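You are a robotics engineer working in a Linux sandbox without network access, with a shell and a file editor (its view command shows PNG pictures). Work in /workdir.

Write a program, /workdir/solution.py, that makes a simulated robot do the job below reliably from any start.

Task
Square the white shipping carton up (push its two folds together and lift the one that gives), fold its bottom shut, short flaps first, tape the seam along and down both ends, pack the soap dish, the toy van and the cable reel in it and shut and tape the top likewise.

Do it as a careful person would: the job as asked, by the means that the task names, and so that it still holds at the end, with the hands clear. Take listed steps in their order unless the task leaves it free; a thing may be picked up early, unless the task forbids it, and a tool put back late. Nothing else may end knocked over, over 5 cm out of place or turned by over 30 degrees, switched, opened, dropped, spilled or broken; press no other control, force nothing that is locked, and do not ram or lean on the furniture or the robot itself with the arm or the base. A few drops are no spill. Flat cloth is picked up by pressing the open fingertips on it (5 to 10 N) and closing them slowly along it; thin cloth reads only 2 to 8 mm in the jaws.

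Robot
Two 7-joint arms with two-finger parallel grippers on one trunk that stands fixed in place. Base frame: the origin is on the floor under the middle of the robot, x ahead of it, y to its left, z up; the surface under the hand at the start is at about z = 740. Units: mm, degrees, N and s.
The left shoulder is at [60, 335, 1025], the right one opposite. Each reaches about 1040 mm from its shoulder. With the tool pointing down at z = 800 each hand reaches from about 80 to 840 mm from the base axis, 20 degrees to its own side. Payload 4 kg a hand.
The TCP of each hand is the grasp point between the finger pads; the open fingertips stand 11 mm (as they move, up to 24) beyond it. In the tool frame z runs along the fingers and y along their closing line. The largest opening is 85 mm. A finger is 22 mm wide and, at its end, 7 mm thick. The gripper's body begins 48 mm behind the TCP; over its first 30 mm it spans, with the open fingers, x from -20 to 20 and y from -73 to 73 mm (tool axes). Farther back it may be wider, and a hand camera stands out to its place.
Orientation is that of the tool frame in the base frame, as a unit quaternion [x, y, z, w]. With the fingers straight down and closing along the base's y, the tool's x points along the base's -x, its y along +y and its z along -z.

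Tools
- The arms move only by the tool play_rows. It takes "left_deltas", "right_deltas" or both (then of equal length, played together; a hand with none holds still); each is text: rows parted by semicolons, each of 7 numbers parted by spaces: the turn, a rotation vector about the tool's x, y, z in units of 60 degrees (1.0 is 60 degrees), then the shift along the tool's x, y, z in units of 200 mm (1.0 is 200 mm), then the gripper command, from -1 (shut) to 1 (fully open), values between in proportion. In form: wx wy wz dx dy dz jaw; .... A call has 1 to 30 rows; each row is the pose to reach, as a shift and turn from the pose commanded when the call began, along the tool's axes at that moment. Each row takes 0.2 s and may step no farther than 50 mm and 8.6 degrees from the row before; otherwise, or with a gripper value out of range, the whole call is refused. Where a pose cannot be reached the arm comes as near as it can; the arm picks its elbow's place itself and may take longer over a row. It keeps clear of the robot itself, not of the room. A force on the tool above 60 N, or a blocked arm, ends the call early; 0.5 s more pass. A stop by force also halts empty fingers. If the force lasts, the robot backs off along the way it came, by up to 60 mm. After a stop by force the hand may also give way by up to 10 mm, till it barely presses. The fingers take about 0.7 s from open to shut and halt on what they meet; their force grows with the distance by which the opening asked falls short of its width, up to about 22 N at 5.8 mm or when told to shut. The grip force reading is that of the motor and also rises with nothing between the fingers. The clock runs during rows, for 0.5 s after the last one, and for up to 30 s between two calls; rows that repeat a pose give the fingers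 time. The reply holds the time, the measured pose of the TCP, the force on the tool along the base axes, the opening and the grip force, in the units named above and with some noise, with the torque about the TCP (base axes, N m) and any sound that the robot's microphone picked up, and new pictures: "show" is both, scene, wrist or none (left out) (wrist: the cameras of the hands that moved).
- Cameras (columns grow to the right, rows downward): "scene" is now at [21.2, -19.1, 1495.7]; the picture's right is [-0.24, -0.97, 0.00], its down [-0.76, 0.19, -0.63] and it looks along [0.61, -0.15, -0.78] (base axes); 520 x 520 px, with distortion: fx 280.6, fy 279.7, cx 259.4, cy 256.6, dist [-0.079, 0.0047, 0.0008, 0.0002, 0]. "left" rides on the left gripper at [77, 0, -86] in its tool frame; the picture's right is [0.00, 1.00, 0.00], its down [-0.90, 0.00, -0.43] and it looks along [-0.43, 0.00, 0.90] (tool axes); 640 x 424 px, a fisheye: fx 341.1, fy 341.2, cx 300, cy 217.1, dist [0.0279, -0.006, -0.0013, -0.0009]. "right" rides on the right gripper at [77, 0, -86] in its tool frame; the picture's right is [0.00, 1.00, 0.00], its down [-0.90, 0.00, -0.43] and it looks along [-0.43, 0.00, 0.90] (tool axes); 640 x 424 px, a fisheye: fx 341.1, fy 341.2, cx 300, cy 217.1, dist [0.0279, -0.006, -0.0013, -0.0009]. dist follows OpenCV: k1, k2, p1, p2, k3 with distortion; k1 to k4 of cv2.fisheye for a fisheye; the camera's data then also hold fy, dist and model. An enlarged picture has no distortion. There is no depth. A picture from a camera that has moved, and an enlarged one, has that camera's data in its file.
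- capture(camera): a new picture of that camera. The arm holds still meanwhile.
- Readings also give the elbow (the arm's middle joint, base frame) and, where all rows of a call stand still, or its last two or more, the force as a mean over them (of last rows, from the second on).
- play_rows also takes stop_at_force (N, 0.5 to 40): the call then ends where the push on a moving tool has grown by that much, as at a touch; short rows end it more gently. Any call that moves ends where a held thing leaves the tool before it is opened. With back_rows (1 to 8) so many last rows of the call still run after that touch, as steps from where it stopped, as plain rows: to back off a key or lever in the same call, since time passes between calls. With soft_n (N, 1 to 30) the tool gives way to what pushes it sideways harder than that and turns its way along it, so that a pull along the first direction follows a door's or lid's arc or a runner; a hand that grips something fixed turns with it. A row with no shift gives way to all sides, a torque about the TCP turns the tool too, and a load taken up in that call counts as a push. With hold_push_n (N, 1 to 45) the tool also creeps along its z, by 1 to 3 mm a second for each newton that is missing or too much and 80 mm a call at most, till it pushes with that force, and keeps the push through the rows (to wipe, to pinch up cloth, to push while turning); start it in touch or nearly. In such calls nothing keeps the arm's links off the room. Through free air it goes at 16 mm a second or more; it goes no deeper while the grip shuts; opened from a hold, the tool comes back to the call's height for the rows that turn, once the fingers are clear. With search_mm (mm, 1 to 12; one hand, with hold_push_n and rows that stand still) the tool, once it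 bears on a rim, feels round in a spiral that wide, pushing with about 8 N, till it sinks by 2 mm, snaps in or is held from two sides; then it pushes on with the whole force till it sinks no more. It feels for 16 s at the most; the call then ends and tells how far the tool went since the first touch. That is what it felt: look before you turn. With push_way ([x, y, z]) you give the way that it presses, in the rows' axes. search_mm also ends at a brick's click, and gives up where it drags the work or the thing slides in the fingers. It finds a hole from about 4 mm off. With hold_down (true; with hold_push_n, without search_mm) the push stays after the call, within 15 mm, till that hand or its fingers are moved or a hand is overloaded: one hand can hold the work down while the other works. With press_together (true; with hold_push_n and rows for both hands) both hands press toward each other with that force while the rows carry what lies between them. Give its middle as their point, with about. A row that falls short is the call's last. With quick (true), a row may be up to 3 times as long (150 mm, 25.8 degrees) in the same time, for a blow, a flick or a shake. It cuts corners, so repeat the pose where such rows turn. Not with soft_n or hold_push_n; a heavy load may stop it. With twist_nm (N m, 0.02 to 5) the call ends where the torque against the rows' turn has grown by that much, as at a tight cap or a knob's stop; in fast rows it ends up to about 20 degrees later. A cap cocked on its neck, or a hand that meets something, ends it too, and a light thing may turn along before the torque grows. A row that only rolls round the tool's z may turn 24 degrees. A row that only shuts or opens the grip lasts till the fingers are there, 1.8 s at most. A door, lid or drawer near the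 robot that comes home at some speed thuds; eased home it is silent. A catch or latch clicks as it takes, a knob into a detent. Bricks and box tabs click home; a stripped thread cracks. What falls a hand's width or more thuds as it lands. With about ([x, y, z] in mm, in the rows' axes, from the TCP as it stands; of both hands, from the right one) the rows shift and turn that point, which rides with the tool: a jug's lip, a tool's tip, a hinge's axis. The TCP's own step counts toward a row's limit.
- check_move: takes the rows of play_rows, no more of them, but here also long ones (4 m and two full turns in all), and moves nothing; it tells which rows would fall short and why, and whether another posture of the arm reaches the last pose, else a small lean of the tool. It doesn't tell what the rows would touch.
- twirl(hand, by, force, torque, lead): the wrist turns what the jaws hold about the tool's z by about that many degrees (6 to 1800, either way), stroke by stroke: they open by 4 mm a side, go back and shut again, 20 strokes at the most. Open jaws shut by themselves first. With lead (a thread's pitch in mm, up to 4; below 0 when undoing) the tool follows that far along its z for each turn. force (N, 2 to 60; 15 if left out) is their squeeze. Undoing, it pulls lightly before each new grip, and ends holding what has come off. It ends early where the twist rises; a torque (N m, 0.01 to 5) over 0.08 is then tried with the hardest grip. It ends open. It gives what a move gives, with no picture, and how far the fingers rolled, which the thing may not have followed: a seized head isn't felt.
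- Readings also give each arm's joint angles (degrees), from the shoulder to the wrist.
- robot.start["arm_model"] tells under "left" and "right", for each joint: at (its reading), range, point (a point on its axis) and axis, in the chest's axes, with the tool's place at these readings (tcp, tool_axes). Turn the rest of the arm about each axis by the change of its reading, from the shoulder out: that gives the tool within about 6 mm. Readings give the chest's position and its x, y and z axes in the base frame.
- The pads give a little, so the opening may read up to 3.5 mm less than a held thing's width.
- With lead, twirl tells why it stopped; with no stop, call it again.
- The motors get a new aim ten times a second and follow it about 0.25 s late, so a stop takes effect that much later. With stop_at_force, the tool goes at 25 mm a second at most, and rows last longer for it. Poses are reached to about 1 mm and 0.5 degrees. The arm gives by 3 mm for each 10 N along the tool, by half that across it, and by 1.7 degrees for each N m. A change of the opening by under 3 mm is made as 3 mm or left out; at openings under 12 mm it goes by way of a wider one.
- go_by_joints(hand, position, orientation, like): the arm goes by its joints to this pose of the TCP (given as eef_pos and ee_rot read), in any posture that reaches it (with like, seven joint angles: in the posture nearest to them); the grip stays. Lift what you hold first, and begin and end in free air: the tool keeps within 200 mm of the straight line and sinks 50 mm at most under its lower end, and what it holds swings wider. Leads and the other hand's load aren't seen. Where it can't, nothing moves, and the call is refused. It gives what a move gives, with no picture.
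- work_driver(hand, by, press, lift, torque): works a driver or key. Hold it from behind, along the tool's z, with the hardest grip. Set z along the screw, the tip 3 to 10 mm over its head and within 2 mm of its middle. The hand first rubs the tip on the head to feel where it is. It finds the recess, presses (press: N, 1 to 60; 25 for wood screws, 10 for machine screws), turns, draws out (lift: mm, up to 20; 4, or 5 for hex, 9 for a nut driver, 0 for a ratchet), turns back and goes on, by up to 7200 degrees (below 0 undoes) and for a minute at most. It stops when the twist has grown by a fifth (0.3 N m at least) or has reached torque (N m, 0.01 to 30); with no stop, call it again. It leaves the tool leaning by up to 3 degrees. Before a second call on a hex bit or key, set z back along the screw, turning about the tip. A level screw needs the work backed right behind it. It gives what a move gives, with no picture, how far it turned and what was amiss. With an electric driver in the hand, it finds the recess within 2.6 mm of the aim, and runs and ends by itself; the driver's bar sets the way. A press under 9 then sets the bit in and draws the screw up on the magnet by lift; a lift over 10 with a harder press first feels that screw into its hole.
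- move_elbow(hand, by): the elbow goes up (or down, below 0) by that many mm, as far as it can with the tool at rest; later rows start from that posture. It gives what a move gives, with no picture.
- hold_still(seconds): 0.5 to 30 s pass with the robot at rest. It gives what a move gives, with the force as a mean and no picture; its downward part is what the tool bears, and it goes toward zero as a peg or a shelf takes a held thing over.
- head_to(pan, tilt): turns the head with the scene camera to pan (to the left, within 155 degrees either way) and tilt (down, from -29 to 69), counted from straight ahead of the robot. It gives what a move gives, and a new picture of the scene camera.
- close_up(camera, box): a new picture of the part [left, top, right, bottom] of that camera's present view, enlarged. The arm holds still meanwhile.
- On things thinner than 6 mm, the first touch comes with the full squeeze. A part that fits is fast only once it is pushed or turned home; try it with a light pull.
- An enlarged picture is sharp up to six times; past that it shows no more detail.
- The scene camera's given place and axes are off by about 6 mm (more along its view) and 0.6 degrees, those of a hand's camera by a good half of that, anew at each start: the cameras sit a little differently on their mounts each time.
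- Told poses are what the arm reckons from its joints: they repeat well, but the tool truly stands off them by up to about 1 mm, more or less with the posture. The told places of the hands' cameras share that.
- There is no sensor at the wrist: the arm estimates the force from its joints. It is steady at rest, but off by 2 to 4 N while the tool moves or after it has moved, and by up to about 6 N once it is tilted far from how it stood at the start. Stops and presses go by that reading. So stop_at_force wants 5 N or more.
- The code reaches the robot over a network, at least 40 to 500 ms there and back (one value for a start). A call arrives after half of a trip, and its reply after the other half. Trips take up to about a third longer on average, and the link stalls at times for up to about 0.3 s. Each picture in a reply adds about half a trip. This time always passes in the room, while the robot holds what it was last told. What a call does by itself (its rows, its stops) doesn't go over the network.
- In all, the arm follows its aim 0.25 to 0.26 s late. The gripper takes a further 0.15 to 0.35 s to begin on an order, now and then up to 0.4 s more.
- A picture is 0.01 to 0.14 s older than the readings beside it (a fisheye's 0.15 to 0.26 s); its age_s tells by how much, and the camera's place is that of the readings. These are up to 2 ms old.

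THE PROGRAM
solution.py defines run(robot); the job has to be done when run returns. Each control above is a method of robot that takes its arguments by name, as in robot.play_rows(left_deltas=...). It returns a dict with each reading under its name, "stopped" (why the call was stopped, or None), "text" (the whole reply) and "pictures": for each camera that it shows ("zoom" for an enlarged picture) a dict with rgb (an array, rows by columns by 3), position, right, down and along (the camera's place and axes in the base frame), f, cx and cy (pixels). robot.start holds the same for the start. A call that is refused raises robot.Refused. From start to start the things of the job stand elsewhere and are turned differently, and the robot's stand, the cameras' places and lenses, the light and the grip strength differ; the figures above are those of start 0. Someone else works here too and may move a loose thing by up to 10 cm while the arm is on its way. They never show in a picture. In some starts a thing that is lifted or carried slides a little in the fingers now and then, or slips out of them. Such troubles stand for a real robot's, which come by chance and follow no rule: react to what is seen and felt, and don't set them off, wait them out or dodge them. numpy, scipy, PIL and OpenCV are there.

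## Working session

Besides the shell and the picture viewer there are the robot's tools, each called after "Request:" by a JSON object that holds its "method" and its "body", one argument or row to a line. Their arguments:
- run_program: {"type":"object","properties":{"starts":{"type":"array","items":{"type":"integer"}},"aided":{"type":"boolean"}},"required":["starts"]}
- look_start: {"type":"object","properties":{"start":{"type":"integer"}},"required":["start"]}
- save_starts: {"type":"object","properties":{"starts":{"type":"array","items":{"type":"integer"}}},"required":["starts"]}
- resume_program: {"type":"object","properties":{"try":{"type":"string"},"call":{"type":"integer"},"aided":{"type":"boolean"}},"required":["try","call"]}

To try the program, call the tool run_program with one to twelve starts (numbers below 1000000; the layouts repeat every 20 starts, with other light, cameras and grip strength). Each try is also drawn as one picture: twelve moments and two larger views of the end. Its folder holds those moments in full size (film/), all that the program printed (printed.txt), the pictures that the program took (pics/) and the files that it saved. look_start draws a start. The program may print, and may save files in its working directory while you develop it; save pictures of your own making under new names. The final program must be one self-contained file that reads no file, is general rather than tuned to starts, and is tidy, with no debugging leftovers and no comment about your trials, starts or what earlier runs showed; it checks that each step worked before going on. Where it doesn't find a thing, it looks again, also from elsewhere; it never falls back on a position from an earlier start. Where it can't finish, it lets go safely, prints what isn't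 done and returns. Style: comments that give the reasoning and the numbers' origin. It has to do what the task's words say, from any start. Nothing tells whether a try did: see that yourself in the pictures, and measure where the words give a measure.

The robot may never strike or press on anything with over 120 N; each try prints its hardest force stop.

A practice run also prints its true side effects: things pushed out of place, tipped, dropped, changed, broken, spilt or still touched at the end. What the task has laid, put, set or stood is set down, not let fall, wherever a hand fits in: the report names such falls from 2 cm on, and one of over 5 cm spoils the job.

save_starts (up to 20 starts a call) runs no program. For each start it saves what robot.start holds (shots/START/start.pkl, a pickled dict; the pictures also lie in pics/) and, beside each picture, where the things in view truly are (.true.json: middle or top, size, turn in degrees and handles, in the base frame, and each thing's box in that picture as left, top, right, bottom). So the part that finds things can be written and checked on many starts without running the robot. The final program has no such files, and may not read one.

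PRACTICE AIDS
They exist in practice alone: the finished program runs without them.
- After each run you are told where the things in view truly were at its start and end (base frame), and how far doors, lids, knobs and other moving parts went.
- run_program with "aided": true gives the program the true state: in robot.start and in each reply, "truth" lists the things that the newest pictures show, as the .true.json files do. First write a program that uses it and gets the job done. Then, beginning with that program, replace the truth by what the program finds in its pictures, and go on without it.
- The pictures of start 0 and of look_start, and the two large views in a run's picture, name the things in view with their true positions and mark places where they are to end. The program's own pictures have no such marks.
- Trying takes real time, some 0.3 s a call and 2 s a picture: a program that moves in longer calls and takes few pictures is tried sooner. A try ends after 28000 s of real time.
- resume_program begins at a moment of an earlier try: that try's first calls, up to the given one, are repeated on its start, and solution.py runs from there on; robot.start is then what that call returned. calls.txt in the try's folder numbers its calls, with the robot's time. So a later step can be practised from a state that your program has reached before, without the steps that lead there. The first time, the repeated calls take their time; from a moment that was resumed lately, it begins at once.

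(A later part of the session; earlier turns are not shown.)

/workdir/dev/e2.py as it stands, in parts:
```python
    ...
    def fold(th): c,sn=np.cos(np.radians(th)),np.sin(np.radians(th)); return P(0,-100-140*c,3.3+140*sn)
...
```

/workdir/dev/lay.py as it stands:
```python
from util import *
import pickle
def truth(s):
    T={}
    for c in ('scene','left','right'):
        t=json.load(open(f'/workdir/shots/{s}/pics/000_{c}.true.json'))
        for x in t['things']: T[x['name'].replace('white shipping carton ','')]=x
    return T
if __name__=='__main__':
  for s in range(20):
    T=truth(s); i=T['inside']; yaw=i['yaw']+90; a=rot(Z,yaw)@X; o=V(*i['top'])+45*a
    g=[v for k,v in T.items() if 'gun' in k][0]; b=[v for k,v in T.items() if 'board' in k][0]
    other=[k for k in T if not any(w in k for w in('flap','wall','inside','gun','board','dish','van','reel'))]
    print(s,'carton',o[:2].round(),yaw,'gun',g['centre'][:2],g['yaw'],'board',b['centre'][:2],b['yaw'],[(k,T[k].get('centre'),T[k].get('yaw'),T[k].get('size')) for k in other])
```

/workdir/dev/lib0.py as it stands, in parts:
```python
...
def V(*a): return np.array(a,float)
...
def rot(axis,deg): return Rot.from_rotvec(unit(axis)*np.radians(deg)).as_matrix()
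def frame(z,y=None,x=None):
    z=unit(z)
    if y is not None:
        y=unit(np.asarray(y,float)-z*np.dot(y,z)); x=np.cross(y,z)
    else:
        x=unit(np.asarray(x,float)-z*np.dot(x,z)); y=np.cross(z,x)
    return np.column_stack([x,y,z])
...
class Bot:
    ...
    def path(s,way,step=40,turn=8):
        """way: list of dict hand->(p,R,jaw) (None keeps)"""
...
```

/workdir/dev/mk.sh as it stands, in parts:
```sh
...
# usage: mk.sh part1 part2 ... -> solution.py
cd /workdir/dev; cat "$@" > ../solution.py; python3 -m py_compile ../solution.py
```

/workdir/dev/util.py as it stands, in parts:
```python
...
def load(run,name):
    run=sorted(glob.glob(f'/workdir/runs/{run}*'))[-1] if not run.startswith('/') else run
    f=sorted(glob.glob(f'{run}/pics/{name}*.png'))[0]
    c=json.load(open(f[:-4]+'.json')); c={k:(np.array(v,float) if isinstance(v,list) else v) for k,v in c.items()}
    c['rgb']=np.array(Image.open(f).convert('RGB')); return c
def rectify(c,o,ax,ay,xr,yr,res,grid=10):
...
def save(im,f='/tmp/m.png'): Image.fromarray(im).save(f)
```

View /tmp/m.png

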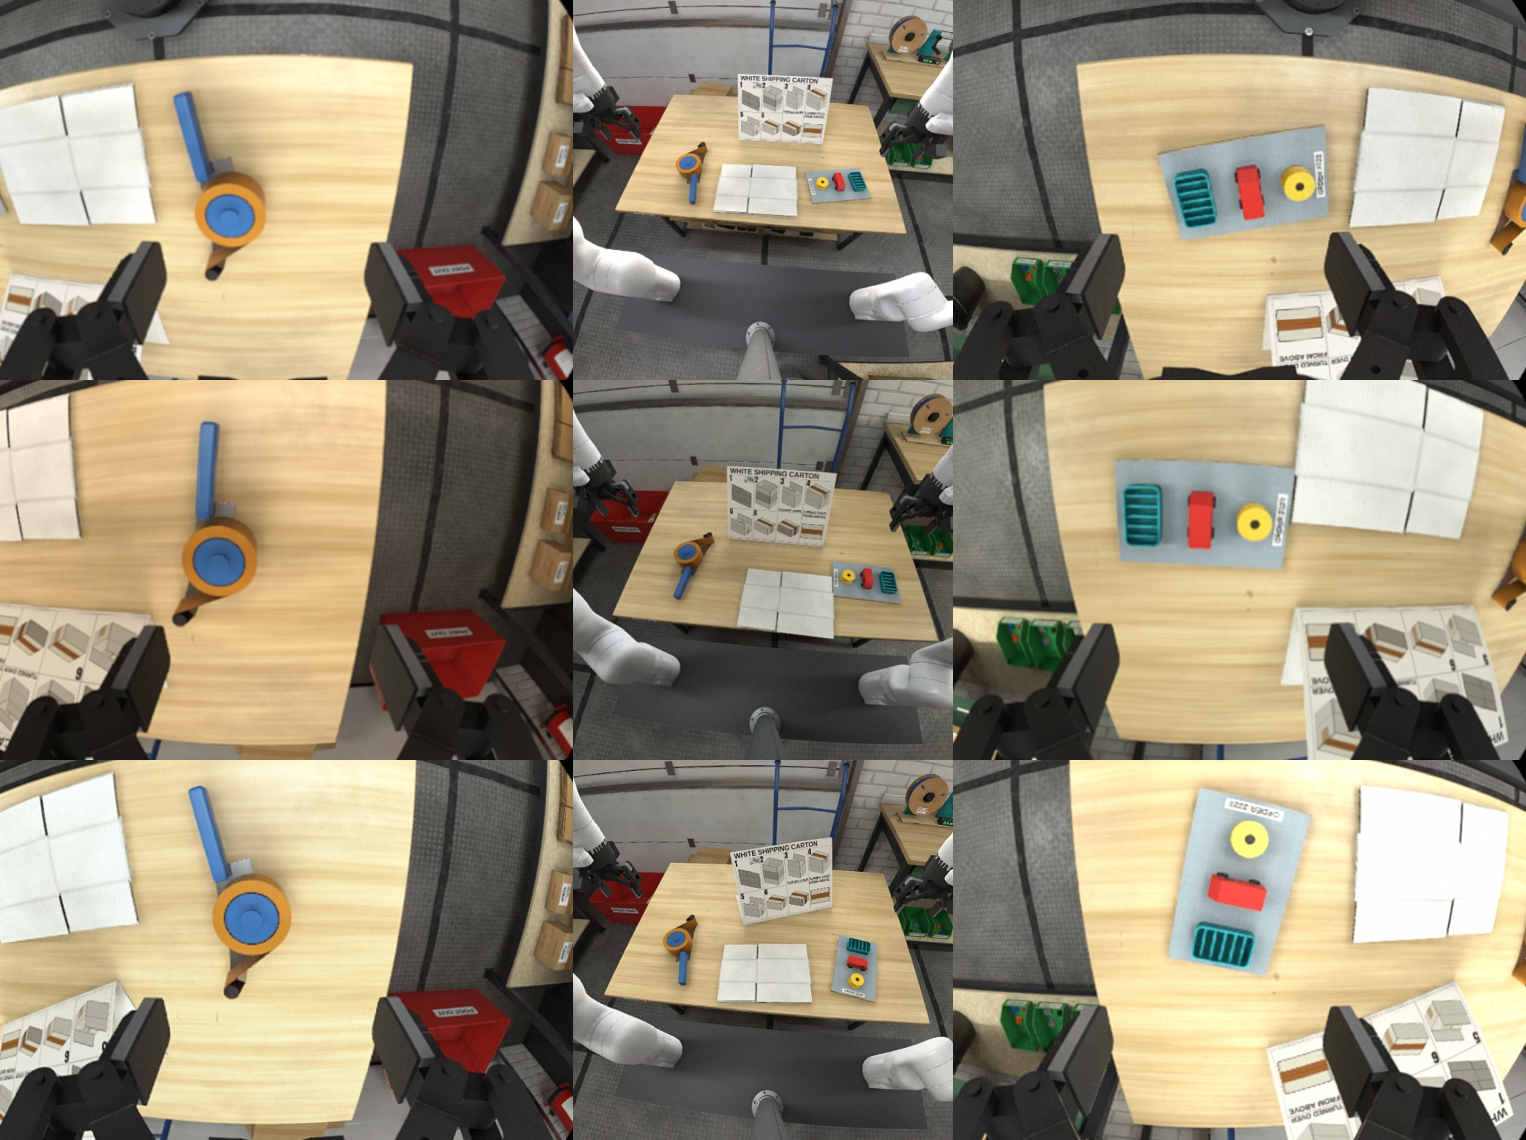

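Request:
{"method": "save_starts", "body": {
  "starts": [20,21,22,23,24,25,26,27,28,29,30,31,32,33,34,35,36,37,38,39]
}}

```text
shots/20: start.pkl, pics/000_scene.true.json, pics/000_right.true.json, pics/000_left.true.json
shots/21: start.pkl, pics/000_scene.true.json, pics/000_right.true.json, pics/000_left.true.json
shots/22: start.pkl, pics/000_scene.true.json, pics/000_right.true.json, pics/000_left.true.json
shots/23: start.pkl, pics/000_scene.true.json, pics/000_right.true.json, pics/000_left.true.json
shots/24: start.pkl, pics/000_scene.true.json, pics/000_right.true.json, pics/000_left.true.json
shots/25: start.pkl, pics/000_scene.true.json, pics/000_right.true.json, pics/000_left.true.json
shots/26: start.pkl, pics/000_scene.true.json, pics/000_right.true.json, pics/000_left.true.json
shots/27: start.pkl, pics/000_scene.true.json, pics/000_right.true.json, pics/000_left.true.json
shots/28: start.pkl, pics/000_scene.true.json, pics/000_right.true.json, pics/000_left.true.json
shots/29: start.pkl, pics/000_scene.true.json, pics/000_right.true.json, pics/000_left.true.json
shots/30: start.pkl, pics/000_scene.true.json, pics/000_right.true.json, pics/000_left.true.json
shots/31: start.pkl, pics/000_scene.true.json, pics/000_right.true.json, pics/000_left.true.json
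shots/32: start.pkl, pics/000_scene.true.json, pics/000_right.true.json, pics/000_left.true.json
shots/33: start.pkl, pics/000_scene.true.json, pics/000_right.true.json, pics/000_left.true.json
shots/34: start.pkl, pics/000_scene.true.json, pics/000_right.true.json, pics/000_left.true.json
shots/35: start.pkl, pics/000_scene.true.json, pics/000_right.true.json, pics/000_left.true.json
shots/36: start.pkl, pics/000_scene.true.json, pics/000_right.true.json, pics/000_left.true.json
shots/37: start.pkl, pics/000_scene.true.json, pics/000_right.true.json, pics/000_left.true.json
shots/38: start.pkl, pics/000_scene.true.json, pics/000_right.true.json, pics/000_left.true.json
shots/39: start.pkl, pics/000_scene.true.json, pics/000_right.true.json, pics/000_left.true.json
```

```bash
cd /workdir/dev; cat > /tmp/a.py <<'E'
import sys; sys.path.insert(0,'/workdir/dev')
from lay import *
def cam(s,c):
    f=f'/workdir/shots/{s}/pics/000_{c}'; d=json.load(open(f+'.json')); d={k:(np.array(v,float) if isinstance(v,list) else v) for k,v in d.items()}; d['rgb']=np.array(Image.open(f+'.png').convert('RGB')); return d
ims=[]
for s in range(20):
    T=truth(s); T2=truth(s+20); same=T['inside']['top']==T2['inside']['top']; T={**T2,**T}; i=T['inside']; yaw=i['yaw']+90; a=rot(Z,yaw)@X; o=V(*i['top'])+45*a
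    f=lambda w:[(int(v['centre'][0]),int(v['centre'][1]),int(v['yaw'])) for k,v in T.items() if w in k]
    print(s,same,'C',int(o[0]),int(o[1]),int(yaw),'gun',f('gun'),'board',f('board'),'leaf',f('leaflet'))
    im=rectify(cam(s,'scene'),V(0,0,740),-Y,X,(-750,600),(130,1000),4.2,0)
    for x in (200,300,400,500,600,700): cv2.line(im,(0,int((1000-x)/4.2)),(20,int((1000-x)/4.2)),(0,255,0),1)
    for y in range(-400,700,200): cv2.line(im,(int((750-y)/4.2),195),(int((750-y)/4.2),207),(0,255,0) if y else (255,0,0),1)
    cv2.putText(im,str(s),(25,20),0,.7,(255,0,255),2); ims.append(im)
save(np.vstack([np.hstack(ims[k:k+4]) for k in range(0,20,4)]))
E
python3 /tmp/a.py
```

```text
0 True C 473 131 1 gun [(515, 356, 11)] board [(523, -286, -170)] leaf []
1 True C 385 152 -1 gun [(447, 438, -6)] board [(473, -240, -121)] leaf [(765, 146, -83)]
2 True C 351 182 10 gun [] board [(517, -181, -105)] leaf [(696, 157, -90)]
3 True C 420 271 1 gun [(471, 474, 6)] board [(607, -135, -97)] leaf []
4 True C 341 180 0 gun [(434, 423, -14)] board [(470, -252, 7)] leaf [(692, 93, -92)]
5 True C 453 197 -8 gun [(508, 445, -21)] board [(492, -175, -61)] leaf []
6 True C 339 17 -3 gun [] board [(440, -359, 177)] leaf []
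7 True C 414 223 -7 gun [(492, 495, 9)] board [(588, -240, -122)] leaf [(729, 163, -89)]
8 True C 440 110 0 gun [(490, 360, 0)] board [(416, -326, -170)] leaf [(750, 50, -90)]
9 False C 386 170 11 gun [(474, 425, -3)] board [(572, -276, 10)] leaf [(771, 103, -97)]
10 True C 414 30 2 gun [(456, 313, -23)] board [(553, -350, 70)] leaf [(786, 23, -89)]
11 False C 415 239 -14 gun [(444, 493, 4)] board [(512, -199, -80)] leaf []
12 True C 370 266 -7 gun [(417, 470, 5)] board [(420, -180, -8)] leaf [(712, 254, -91)]
13 True C 440 110 0 gun [(462, 319, -6)] board [(550, -333, 39)] leaf [(783, 90, -91)]
14 False C 364 278 5 gun [(440, 551, 16)] board [(462, -183, -37)] leaf [(721, 148, -90)]
15 True C 428 131 1 gun [(505, 405, 12)] board [(489, -314, 3)] leaf [(800, 12, -98)]
16 True C 371 173 2 gun [(422, 373, -5)] board [(416, -229, 53)] leaf [(684, 45, -89)]
17 True C 360 245 0 gun [(451, 530, -8)] board [(482, -151, 6)] leaf [(708, 77, -92)]
18 True C 419 123 -12 gun [(476, 334, -4)] board [(607, -297, 94)] leaf [(738, 22, -87)]
19 False C 368 115 4 gun [(428, 390, 14)] board [(427, -305, -102)] leaf [(752, -8, -70)]
```

View /tmp/m.png

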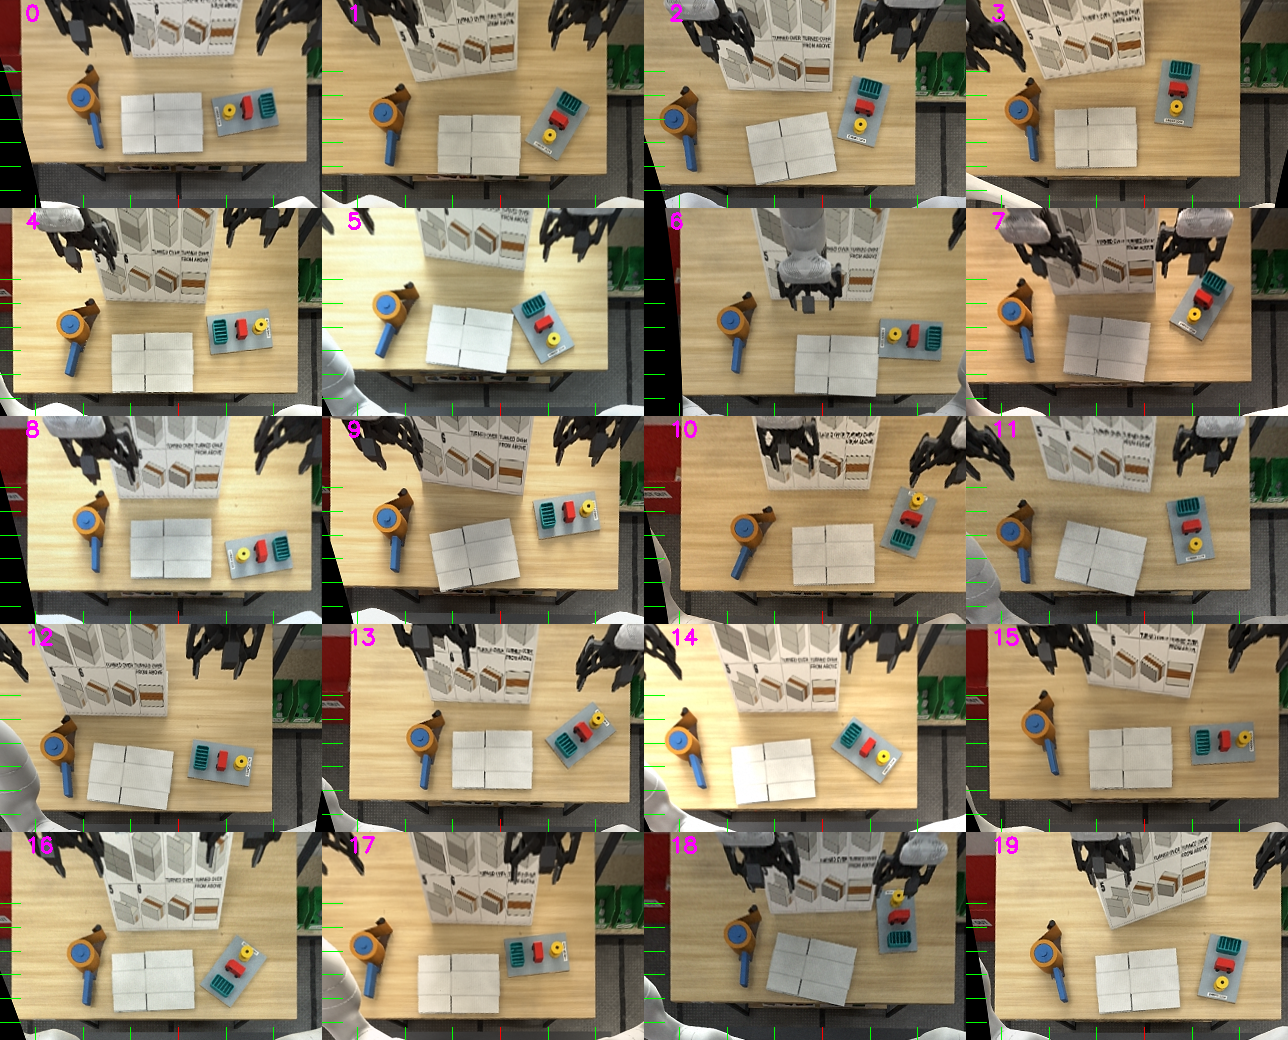

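```bash
cd /workdir/dev
python3 - <<'E'
import sys; sys.path.insert(0,'/workdir/dev')
from util import *
def last(s,c):
    f=sorted(glob.glob(f'/workdir/runs/037_start{s}/pics/*_{c}.png'))[-1]; return load(f'/workdir/runs/037_start{s}',f.split('/')[-1][:-4])
a=rot(Z,14); c=last(19,'left')
im1=rectify(c,V(428,390,790),a@X,a@Y,(-170,170),(-75,75),0.3,10)
a=rot(Z,-7); c=last(6,'left')
im2=rectify(c,V(455,354,783),a@X,a@Y,(-170,170),(-75,75),0.3,10)
a=rot(Z,177); c=last(6,'right')
im3=rectify(c,V(440,-359,778),a@Y,-a@X,(-170,170),(-60,60),0.3,10)
save(np.vstack([im1,im2,im3]))
E
```

```text
(no output)
```

View /tmp/m.png

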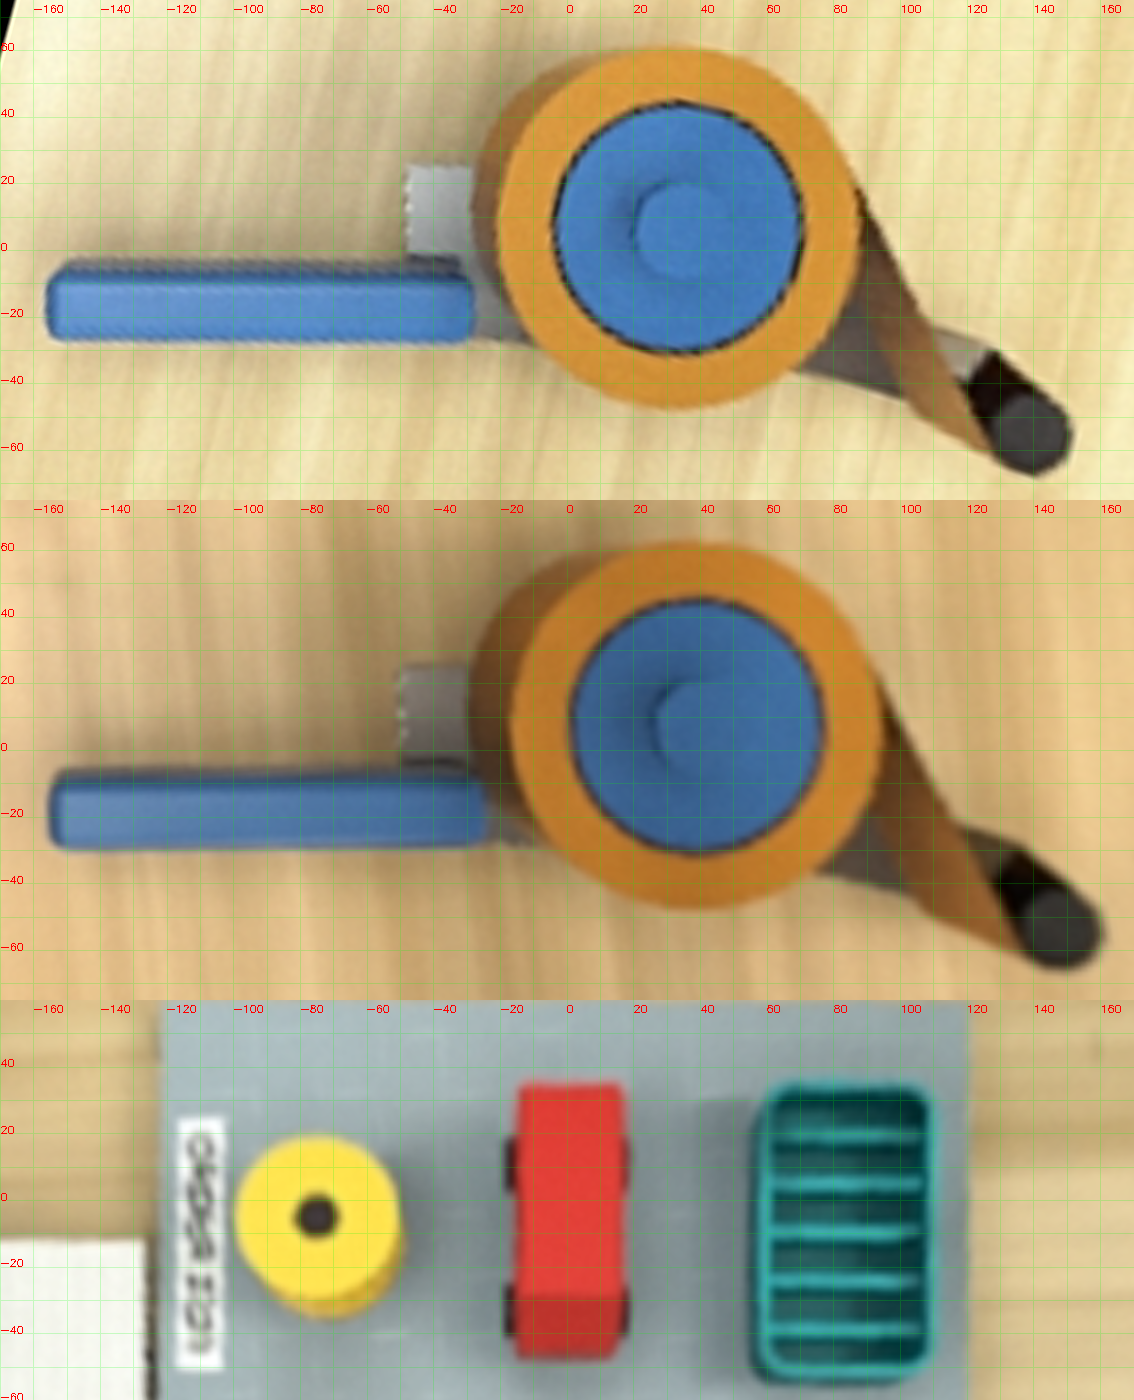

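```bash
mkdir -p /workdir/src; cd /workdir/src; cat > a_geom.py <<'E'
"""Square up a flat carton, shut and tape its bottom, pack it, shut and tape its top.

Units are mm, degrees, N and s, in the base frame. A hand's pose is (position of the
TCP, rotation matrix, opening). A thing's place on the table is (x, y, heading).
"""
import cv2
import numpy as np
from scipy.spatial.transform import Rotation

X, Y, Z = np.eye(3)
HANDS = ("left", "right")
TABLE = 740.0       # nominal height; where a millimetre counts it is felt for


class Trouble(Exception):
    """A step did not work."""


class Slipped(Trouble):
    """What a hand held has left its fingers."""


# ---------------------------------------------------------------- geometry

def vec(*parts):
    return np.array(parts, float)


def unit(v):
    return v / np.linalg.norm(v, axis=-1, keepdims=True)


def cos_sin(degrees):
    return np.cos(np.radians(degrees)), np.sin(np.radians(degrees))


def wrap(degrees, period=360):
    return (degrees + period / 2) % period - period / 2


def heading(degrees):
    return vec(*cos_sin(degrees), 0)


def turn_by(rotation_vector):
    return Rotation.from_rotvec(np.radians(rotation_vector)).as_matrix()


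def turn_of(matrix):
    return np.degrees(Rotation.from_matrix(matrix).as_rotvec())


def tool_axes(z, x):
    """Tool frame with the fingers along z and the camera's side toward x."""
    z = unit(z)
    x = unit(x - z * (x @ z))
    return np.column_stack([x, np.cross(z, x), z])


def table_frame(place):
    """Origin on the table, the heading, and the direction to its left."""
    return vec(place[0], place[1], TABLE), heading(place[2]), heading(place[2] + 90)


E
cat > c_vision.py <<'E'
# ---------------------------------------------------------------- vision
# Every thing is found the same way: the outline that its shape would have in a picture
# is slid over a map of the thing's colour, coarsely at first, then edge by edge.

def ramp(value, low, high):
    return np.clip((value - low) / (high - low), 0, 1)


class View:
    """A picture, its camera, and maps of how well each pixel matches each colour."""

    def __init__(self, picture):
        self.camera = picture
        self.eye = np.asarray(picture["position"], float)
        self.axes = np.array([picture[k] for k in ("right", "down", "along")], float)
        rgb = cv2.GaussianBlur(np.asarray(picture["rgb"], np.float32), (0, 0), 0.7)
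        red, green, blue = np.log(rgb + 8).transpose(2, 0, 1)
        # Log ratios don't change with shading. The wooden table fills most of every
        # picture, so it serves as the reference for each camera's cast and gain.
        rg, gb, light = red - green, green - blue, rgb.max(axis=2)
        wood = (gb > 0.15) & (gb < 0.6) & (rg > -0.05) & (rg < 0.35) & (light > 60)
        if wood.sum() < 500:
            wood = light >= np.median(light)
        wood_gb = np.median(gb[wood])
        rg, gb = rg - np.median(rg[wood]), gb - wood_gb
        light = light / np.median(light[wood])
        # White lies about 0.3 below wood in warmth, less where the picture is burnt out.
        paleness = -(gb + rg / 2) / np.clip(wood_gb + 0.05, 0.2, 0.3)
        self.dark = light < 0.4
        self.maps = {
            "wood": (abs(paleness) < 0.6) & ~self.dark,
            "white": ramp(paleness, 0.25, 0.75) * ramp(light, 0.4, 0.55) * ramp(rg, -0.5, -0.35),
            "blue": ramp(-rg - gb, 0.7, 1.1) * ramp(-gb, 0.35, 0.5),
            "teal": ramp(-rg, 0.45, 0.75) * ramp(abs(gb + 0.28), 0.3, 0.2),
            "red": ramp(rg, 0.5, 0.8) * ramp(gb, 0.25, 0.1),
            "yellow": ramp(gb, 0.25, 0.55) * ramp(rg, 0.25, 0.15),
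            "orange": ramp(gb, 0.15, 0.35) * ramp(rg, 0.1, 0.22),
        }

    def pixels(self, points):
        """Where points show in the picture, by OpenCV's two lens models."""
        camera, k = self.camera, self.camera["dist"]
        x, y, z = np.moveaxis((points - self.eye) @ self.axes.T, -1, 0)
        if camera.get("model") == "fisheye":
            radius = np.hypot(x, y) + 1e-9
            t = np.arctan2(radius, z)
            t2 = t * t
            scale = t * (1 + t2 * (k[0] + t2 * (k[1] + t2 * (k[2] + t2 * k[3])))) / radius
            a, b = x * scale, y * scale
        else:
            a, b = x / np.maximum(z, 1), y / np.maximum(z, 1)
            r2 = np.minimum(a * a + b * b, 3)
            gain = 1 + r2 * (k[0] + r2 * (k[1] + r2 * k[4]))
            a, b = (a * gain + 2 * k[2] * a * b + k[3] * (r2 + 2 * a * a),
                    b * gain + k[2] * (r2 + 2 * b * b) + 2 * k[3] * a * b)
        return camera["cx"] + camera["f"] * a, camera["cy"] + camera["fy"] * b

    def sample(self, colour, points):
        """The colour's map at a 2-D array of points; NaN outside the picture."""
        columns, rows = self.pixels(points)
        return cv2.remap(self.maps[colour].astype(np.float32), columns.astype(np.float32),
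                         rows.astype(np.float32), cv2.INTER_LINEAR, borderValue=np.nan)


def outline(view, solids, spacing):
    """Points on the outline of some convex solids, as the view sees them.

    Returns the points, their outward directions, and the weights that make the points
    out of the solids' corners (so that they can follow a change of the shape).
    """
    corners = np.vstack(solids)
    sight = tool_axes(corners.mean(axis=0) - view.eye, view.axes[0])

    def flatten(points):
        seen = (points - view.eye) @ sight
        return (1000 * seen[:, :2] / np.maximum(seen[:, 2:], 1)).astype(np.float32)

    flat, first, hulls, weights, edges = flatten(corners), 0, [], [], []
    for solid in solids:
        ring = first + cv2.convexHull(flat[first:first + len(solid)], returnPoints=False)[:, 0]
        first += len(solid)
        hulls.append(flat[ring])
        for i, j in zip(ring, np.roll(ring, -1)):
            count = max(1, round(np.linalg.norm(corners[j] - corners[i]) / spacing))
            for t in (np.arange(count) + 0.5) / count:
                weights.append(np.zeros(len(corners)))
                weights[-1][[i, j]] = 1 - t, t
                edges.append(corners[j] - corners[i])
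    weights = np.array(weights)
    points = weights @ corners
    outward = unit(np.cross(edges, points - view.eye))
    free = np.array([all(cv2.pointPolygonTest(hull, tuple(map(float, p)), False) < 0
                         for hull in hulls) for p in flatten(points + 5 * outward)])
    return points[free], outward[free], weights[free]


def search(views, thing, guess, reach, turns):
    """The place within reach of a guess at which the outline best parts the thing's
    colour from its surroundings. Probes 7 mm to either side bridge the 10 mm grid."""
    steps = np.arange(-reach, reach + 1, 10.0)
    shifts = np.array([(x, y, 0) for x in steps for y in steps])
    best, found = -1, guess
    for turn in turns:
        place = np.array(guess, float)
        place[2] += turn
        score = np.zeros(len(shifts))
        for view in views:
            points, outward, _ = outline(view, thing.solids(place), thing.spacing)
            inner, outer = (view.sample(thing.colour, shifts[:, None] + points + side * outward)
                            for side in (-7, 7))
            score += np.nan_to_num(inner - outer).mean(axis=1)
        if score.max() > best:
            best, found = score.max(), place
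            found[:2] += shifts[score.argmax(), :2]
    return found


def refine(views, thing, place):
    """Least-squares fit of the outline to the edges next to it.

    Returns the place, and the share of the outline in view that lies on an edge.
    """
    place = np.array(place, float)
    for window in (14, 10, 7, 7):
        offsets = np.arange(-window - 2, window + 3.0)
        corners = np.vstack(thing.solids(place))
        moves = [np.vstack(thing.solids(place + d)) - corners for d in np.eye(len(place))]
        slopes, errors, in_view = [], [], 0
        for view in views:
            points, outward, weights = outline(view, thing.solids(place), thing.spacing / 2)
            profile = view.sample(thing.colour,
                                  points[:, None] + offsets[:, None] * outward[:, None])
            seen = ~np.isnan(profile).any(axis=1)
            fall = np.nan_to_num(profile[:, :-4] - profile[:, 4:])
            peak = np.maximum(fall - 0.8 * fall.max(axis=1, keepdims=True), 0) + 1e-9
            edge = seen & (fall.max(axis=1) > 0.35)
            errors.append((peak @ offsets[2:-2] / peak.sum(axis=1))[edge])
            slopes.append(np.stack([(weights @ m * outward).sum(axis=1) for m in moves], 1)[edge])
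            in_view += seen.sum()
        slopes, errors = np.vstack(slopes), np.concatenate(errors)
        change = np.zeros(len(place))
        for _ in range(5):      # stray edges lose their weight; what no edge shows stays put
            trusted = slopes.T / (1 + ((errors - slopes @ change) / 4) ** 2)
            change = np.linalg.solve(trusted @ slopes + 0.3 * np.eye(len(place)), trusted @ errors)
        place += change
    return place, (abs(errors - slopes @ change) < 5).sum() / max(in_view, 20)


def locate(views, thing, guess, reach=0, turns=(0,)):
    """The thing's place as the views show it, or None if they don't show it there."""
    if reach:
        guess = search(views, thing, guess, reach, turns)
    place, share = refine(views, thing, guess)
    return place if share > thing.enough else None


E
cat > b_things.py <<'E'
# ---------------------------------------------------------------- the things

def block(xs, ys, zs):
    return np.array([(x, y, z) for x in xs for y in ys for z in zs], float)


def drum(x, y, radius, zs):
    return np.array([vec(x, y, z) + radius * heading(a) for a in range(0, 360, 30) for z in zs])


class Thing:
    """A coloured shape: convex solids in a frame that stands on the table."""

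    spacing = 14        # between the outline's probes
    enough = 0.55       # share of the outline that has to lie on an edge

    def __init__(self, name, colour, shape):
        self.name, self.colour, self.shape = name, colour, shape

    def solids(self, place):
        origin, along, across = table_frame(place)
        return [origin + solid @ [along, across, Z] for solid in self.shape]


# The carton measures 200 x 140 x 100, in 4 mm card, with 70 mm flaps. From its centre:
END, SIDE = 102.0, 72.0                 # the middle of an end wall and of a long wall
CARD = 1.5                              # from there to the card's face
SHORT_HINGE, LONG_HINGE = 47.5, 51.5    # the creases of the short and of the long flaps
FLAP = 70.0
SHUT, OPEN = LONG_HINGE + 2, LONG_HINGE + FLAP      # a shut end, the rim of an open one


class Tube(Thing):
    """The carton before it is stood up: it lies on a long wall, with its flaps out.

    Its place is that of this wall, headed along it toward the left fold. The place's
    fourth number is the angle in that fold: 2 when flat, 90 when square.
    """

    spacing = 25

    def __init__(self):
        super().__init__("carton", "white", None)

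    def solids(self, place):
        c, s = cos_sin(place[3])
        rise = vec(-2 * SIDE * c, 0, 2 * SIDE * s)
        wall = block((-100, END), (-OPEN, OPEN), (1, 4))
        self.shape = [np.vstack([wall, wall + rise])]
        return super().solids(place)


class Box(Thing):
    """The squared carton, with its centre and its top so high above the table."""

    spacing = 20
    enough = 0.45

    def __init__(self, width, centre, top):
        ends = (-END - CARD, END + CARD)
        super().__init__("carton", "white", [block(ends, (-width, width), (0, top))])
        self.centre = centre


# The gun lies on its side. Its frame is at the middle of its bounding box, 29 mm up,
# with x from the handle to the roller. Its handle and the roll's hub are blue.
GUN = Thing("tape gun", "blue", [block((-153, -26), (-27, -7), (17, 41)),
                                 drum(38, 9.5, 37, (52, 54))])
BOARD = 9           # thickness of the board on which the goods lie
DISH = Thing("soap dish", "teal", [block((-44, 44), (-26, 26), (BOARD + 2, BOARD + 22))])
VAN = Thing("toy van", "red", [np.vstack([block((-38, 38), (-16, 16), (BOARD + 6, BOARD + 22)),
                                          block((-30, 30), (-16, 16), (BOARD + 36,))])])
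REEL = Thing("cable reel", "yellow", [drum(0, 0, 24.5, (BOARD, BOARD + 30))])


E
cat > /tmp/v1.py <<'E'
import sys,time,json,pickle; sys.path.insert(0,'/workdir/dev')
exec(''.join(open('/workdir/src/'+f).read() for f in ('a_geom.py','b_things.py','c_vision.py')))
from lay import truth
np.set_printoptions(precision=1,suppress=True,linewidth=200)
def sh(views,thing,g,reach,turns):
    p=search(views,thing,g,reach,turns); return refine(views,thing,p)
for s in range(int(sys.argv[1]),int(sys.argv[2])):
    st=pickle.load(open(f'/workdir/shots/{s}/start.pkl','rb')); T={**truth((s+20)%40),**truth(s)}
    t0=time.time(); v=View(st['pictures']['scene']); o=f'{s:2d}'
    i=T['inside']; yaw=i['yaw']+180; c=vec(*i['top'])+45*heading(yaw-90)
    p,q=sh([v],Tube(),(420,150,90,2),250,range(-30,31,6)); o+=f' C{p-(c[0],c[1],yaw,2)} {q:.2f}'
    for th,key,g,turns in ((GUN,'blue tape gun',(460,420,0),range(-42,43,7)),(DISH,'soap dish',(500,-250,0),range(0,180,20)),(VAN,'toy van',(500,-250,0),range(0,180,20)),(REEL,'cable reel',(500,-250,0),(0,))):
        p,q=sh([v],th,g,280,turns); t=T.get(key)
        if t: e=p-(*t['centre'][:2],t['yaw']); e[2]=wrap(e[2],180 if th is not GUN else 360); o+=f' {key[-4:]}{e if th is not REEL else e[:2]} {q:.2f}'
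        else: o+=f' ?{p}'
    print(o,'%.1fs'%(time.time()-t0))
E
python3 /tmp/v1.py 0 40
```

```text
 0 C[ 2.2 10.2  0.6  1.5] 0.92  gun[ 3.6 11.5  1.5] 0.67 dish[ 4.3 11.4 -1.6] 0.87  van[ 8.   9.7 -9.7] 0.71 reel[6.5 8.6] 0.97 0.6s
 1 C[ 2.7 10.9 -0.7  3.5] 0.97  gun[ 7.3 16.2  1. ] 0.94 dish[ 3.4  6.5 -0. ] 0.89  van[6.5 6.2 2.2] 0.79 reel[6.4 4.9] 1.00 0.4s
 2 C[ 8.2 19.4 -0.5  4.5] 0.99 ?[430.  566.5   7.9] dish[12.1 11.5 -0.4] 1.00  van[13.  11.9  0.7] 0.84 reel[12.4 12.2] 1.00 0.4s
 3 C[-5.   5.1  0.   2.6] 0.99  gun[-1.4  9.   1.6] 0.70 dish[-3.6  0.2 -1.6] 0.98  van[-3.6  1.1 -4.9] 0.76 reel[-2.3  0.6] 1.00 0.4s
 4 C[6.2 2.4 0.6 1.2] 0.97  gun[6.9 2.9 0.9] 0.91 dish[ 6.5  0.6 -2.6] 1.00  van[  3.4  -1.9 -10. ] 0.61 reel[ 8.9 -0.1] 0.91 0.5s
 5 C[ 3.7  3.8 -0.   2.5] 0.96  gun[7.2 6.5 1.1] 0.71 dish[4.1 1.3 1.7] 0.89  van[2.1 7.1 8.9] 0.63 reel[ 8.2 -0.3] 0.69 0.5s
 6 C[ 0.1 -2.6  0.4  2.2] 0.93 ?[456.2 354.9  -5.5] dish[ 5.7 -6.8 -1.5] 1.00  van[ 9.  -7.7 -8.2] 0.84 reel[ 6.4 -6.1] 0.91 0.4s
 7 C[ 1.1  6.7 -0.1  4.7] 0.99  gun[ 5.4 13.9  1.4] 0.80 dish[5.7 5.3 2.8] 0.93  van[8.7 4.4 4.7] 0.82 reel[9.9 0.4] 1.00 0.5s
 8 C[-0.4 -5.4  0.7 -0.1] 0.86  gun[-0.5 -4.8  1.5] 0.52 dish[-0.  -6.2  0.4] 0.87  van[  3.6  -6.8 -10.2] 0.74 reel[-0.8 -7.6] 0.53 0.5s
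 9 C[12.3  8.6 -0.7  3.1] 1.00  gun[21.  13.1  0.2] 0.92 dish[ 8.4  1.9 -2.8] 0.98  van[  8.6  -2.  -13. ] 0.53 reel[6.3 1.7] 0.84 0.5s
10 C[-2.2 -2.  -0.2  0.7] 0.99  gun[ 2.1 -0.1  0.5] 0.81 dish[-4.1 -4.8 -1.5] 0.96  van[-4.7 -6.  -5.4] 0.58 reel[-0.4 -7. ] 0.97 0.4s
11 C[-1.  14.8  0.7  4.3] 1.00  gun[ 1.8 21.5  2. ] 0.97 dish[ 6.   9.8 -0.1] 1.00  van[ 6.6 12.3 12.4] 0.61 reel[7.7 7.6] 1.00 0.5s
12 C[-2.2  7.8 -0.1  1.5] 0.98  gun[1.6 7.9 0.5] 0.83 dish[-5.4  5.4 -1.3] 0.98  van[-10.2   6.   -4.7] 0.71 reel[-4.9  5. ] 0.94 0.4s
13 C[-8.1 -3.7  1.3 -7.3] 0.83  gun[-10.1  -6.1   0.2] 0.52 dish[-18.5   1.6   0.2] 0.93  van[-21.5   6.4  11.1] 0.45 reel[-18.2   2. ] 0.81 0.4s
14 C[ 5.9 -0.1  0.7 -0.4] 0.90  gun[ 3.6 -3.4  1. ] 0.71 dish[5.2 1.  3.2] 0.91  van[1.7 4.7 7.3] 0.66 reel[8.4 0.6] 0.97 0.4s
15 C[ 0.3  0.1 -0.2  4.7] 1.00  gun[4.7 8.3 0.9] 0.92 dish[ 6.1 -6.3 -1.6] 1.00  van[ 3.2 -9.6 -8.7] 0.63 reel[  9.7 -11.4] 0.97 0.4s
16 C[-3.3  5.4  0.5  1.4] 0.98  gun[-0.7  5.9  0.8] 0.79 dish[-2.8  3.4  1. ] 0.98  van[-2.6  2.6  1.2] 0.76 reel[-0.5  2.3] 1.00 0.5s
17 C[-0.3  3.2  0.2  1.5] 0.98  gun[1.9 3.3 1.3] 0.76 dish[-0.1  1.3 -2. ] 0.91  van[-6.1  1.6 -6.9] 0.61 reel[3.1 1.9] 1.00 0.5s
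18 C[17.2 -4.6 -0.5  2.8] 0.99  gun[21.1 -4.3  1.3] 0.76 dish[14.4 -7.2  0.3] 0.93  van[ 12.4 -13.2  -5. ] 0.68 reel[ 21.1 -10.7] 0.91 0.5s
19 C[ -3.3 -13.    0.8   0.6] 0.99  gun[ -3.2 -11.5  -0.1] 0.81 dish[ -2.2 -18.6  -0.2] 1.00  van[ -0.4 -18.    5.7] 0.68 reel[ -1.  -18.6] 1.00 0.5s
20 C[16.7  9.9 -0.5  2.9] 0.98  gun[23.6 15.   1.8] 0.60 dish[12.9  4.4 -4. ] 0.87  van[ 18.4   4.1 -10.5] 0.68 reel[16.3  3.8] 1.00 0.4s
21 C[ 2.6 -6.2  0.3  0.2] 0.85  gun[ 3.  -9.2  2.1] 0.53 dish[ 2.1 -4.5 -0.2] 0.85  van[ 4.7 -2.4  7. ] 0.61 reel[ 6.3 -7.1] 1.00 0.4s
22 C[ 3.6  1.1 -0.4  3.5] 1.00 ?[422.9 541.9   7.9] dish[ 6.2 -5.  -0.2] 0.96  van[ 8.4 -5.4  1.3] 0.84 reel[ 8.6 -5.3] 1.00 0.5s
23 C[-2.2 16.1  0.6  1.8] 0.98  gun[-0.4 19.3  2.2] 0.72 dish[-1.5 16.7 -1.7] 0.85  van[ 0.9 16.6 -1.2] 0.63 reel[ 2.9 14.7] 1.00 0.5s
24 C[-3.1  6.1  0.5  3.8] 1.00  gun[-0.9  9.9  1.1] 0.93 dish[ 1.2  1.7 -1.4] 1.00  van[-1.6 -1.3 -8.6] 0.63 reel[ 4.4 -0.6] 0.91 0.5s
25 C[14.6  5.  -0.4  6.8] 0.72  gun[23.6 21.6  0.8] 0.92 dish[24.4 -4.8  1.1] 1.00  van[22.2 -3.9  6. ] 0.76 reel[20.5 -8.2] 1.00 0.4s
26 C[ 2.1 -5.6  0.4 -1.3] 0.90 ?[458.  349.3  -6.1] dish[ 1.  -3.8 -2. ] 1.00  van[ 5.4 -5.4 -8.2] 0.74 reel[ 1.8 -5.2] 1.00 0.4s
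27 C[-2.3  3.1  0.5  1.4] 0.98  gun[-4.2  4.1  2.2] 0.59 dish[0.2 4.9 3.3] 0.89  van[2.7 4.9 6.1] 0.74 reel[3.5 1.7] 1.00 0.4s
28 C[ 8.6 -3.8  0.7  0.7] 0.91  gun[ 9.  -5.1  1.4] 0.55 dish[ 9.2 -5.  -0.2] 1.00  van[13.5 -5.2 -9.7] 0.76 reel[10.9 -5.9] 0.97 0.5s
29 C[-3.   0.1  1.6 -1.4] 0.81  gun[-3.8 -1.4  1.8] 0.52 dish[-3.6  2.2 -2.7] 0.96  van[ 0.5  0.8 -9.3] 0.61 reel[-0.1  1.2] 0.97 0.5s
30 C[-0.2  3.6  0.5 -1.1] 0.93  gun[0.4 2.5 1.7] 0.60 dish[-1.2  4.8 -1.6] 0.91  van[-1.8  3.1 -9.5] 0.58 reel[-0.9  2. ] 0.56 0.4s
31 C[ 5.7 -1.8  0.3  4.9] 0.99  gun[9.2 3.7 1.6] 0.92 dish[ 13.9 -10.7  -0.4] 1.00  van[ 15.3 -10.1   7.5] 0.74 reel[ 13.3 -12.3] 1.00 0.4s
32 C[ 6.  -2.9  0.2  4.3] 1.00  gun[8.9 1.1 2.1] 0.57 dish[10.6 -8.2 -0.9] 0.98  van[ 7.  -9.6 -4.2] 0.71 reel[ 12.7 -12.6] 0.97 0.7s
33 C[-3.2 -8.6  1.2  1. ] 0.94  gun[-4.6 -7.5  1.3] 0.60 dish[  1.8 -11.7   1. ] 1.00  van[  8.9 -14.1  -3.3] 0.61 reel[  9.2 -14.4] 0.94 0.4s
34 C[-0.3  6.6  0.5  2.6] 0.99  gun[ 1.4 10.3  1.1] 0.85 dish[3.7 3.8 2.5] 0.98  van[2.9 5.4 5.2] 0.76 reel[6.9 1.1] 1.00 0.4s
35 C[ 7.6 -1.3  0.5  1. ] 0.85  gun[ 7.5 -0.6  1. ] 0.71 dish[10.6 -1.3 -1.8] 1.00  van[  8.1  -4.  -10.8] 0.63 reel[13.5 -2.8] 0.91 0.6s
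36 C[ 140.5 -257.7  -37.8    0.8] 0.41  gun[-11.7  -1.   -0.7] 0.37 dish[-2.6  7.1  2.7] 0.91  van[-1.9  6.3 -1.5] 0.79 reel[-0.3  8.5] 1.00 0.4s
37 C[12.  -7.9  0.1  2.7] 0.98  gun[12.4 -9.3  1.6] 0.69 dish[ 14.9 -11.2  -1. ] 1.00  van[ 10.1 -12.2  -6.6] 0.66 reel[ 18.9 -12.8] 1.00 0.5s
38 C[ 3.8 -1.3 -0.1  2.8] 0.99  gun[ 6.5 -0.6  2. ] 0.63 dish[ 3.4 -1.5 -0.4] 0.89  van[ 6.7 -5.3 12.4] 0.66 reel[ 8.6 -2.9] 0.81 0.5s
39 C[-4.7  3.8  1.8 -6.9] 0.89  gun[-6.4  2.3  0.5] 0.77 dish[-10.3   8.   -1.4] 0.89  van[-6.9  5.3  8.9] 0.50 reel[-4.7  5.6] 1.00 0.6s
```

```bash
cd /workdir; cat > /tmp/v2.py <<'E'
import sys,time,json,pickle; sys.path.insert(0,'/workdir/dev')
exec(''.join(open('/workdir/src/'+f).read() for f in ('a_geom.py','b_things.py','c_vision.py')))
from PIL import Image
rows=[]
for s in (36,13,39,25):
    st=pickle.load(open(f'/workdir/shots/{s}/start.pkl','rb')); p=st['pictures']['scene']; v=View(p)
    g=lambda k:(np.repeat(v.maps[k][...,None],3,2)*255).astype(np.uint8)
    col=(np.stack([v.maps['red']+v.maps['yellow']+v.maps['orange']*.6,v.maps['teal']+v.maps['yellow']+v.maps['orange']*.3,v.maps['blue']+v.maps['teal']],2).clip(0,1)*255).astype(np.uint8)
    rows.append(np.hstack([p['rgb'],g('white'),col])[100:360])
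Image.fromarray(np.vstack(rows)).save('/tmp/m.png')
E
python3 /tmp/v2.py
```

```text
(no output)
```

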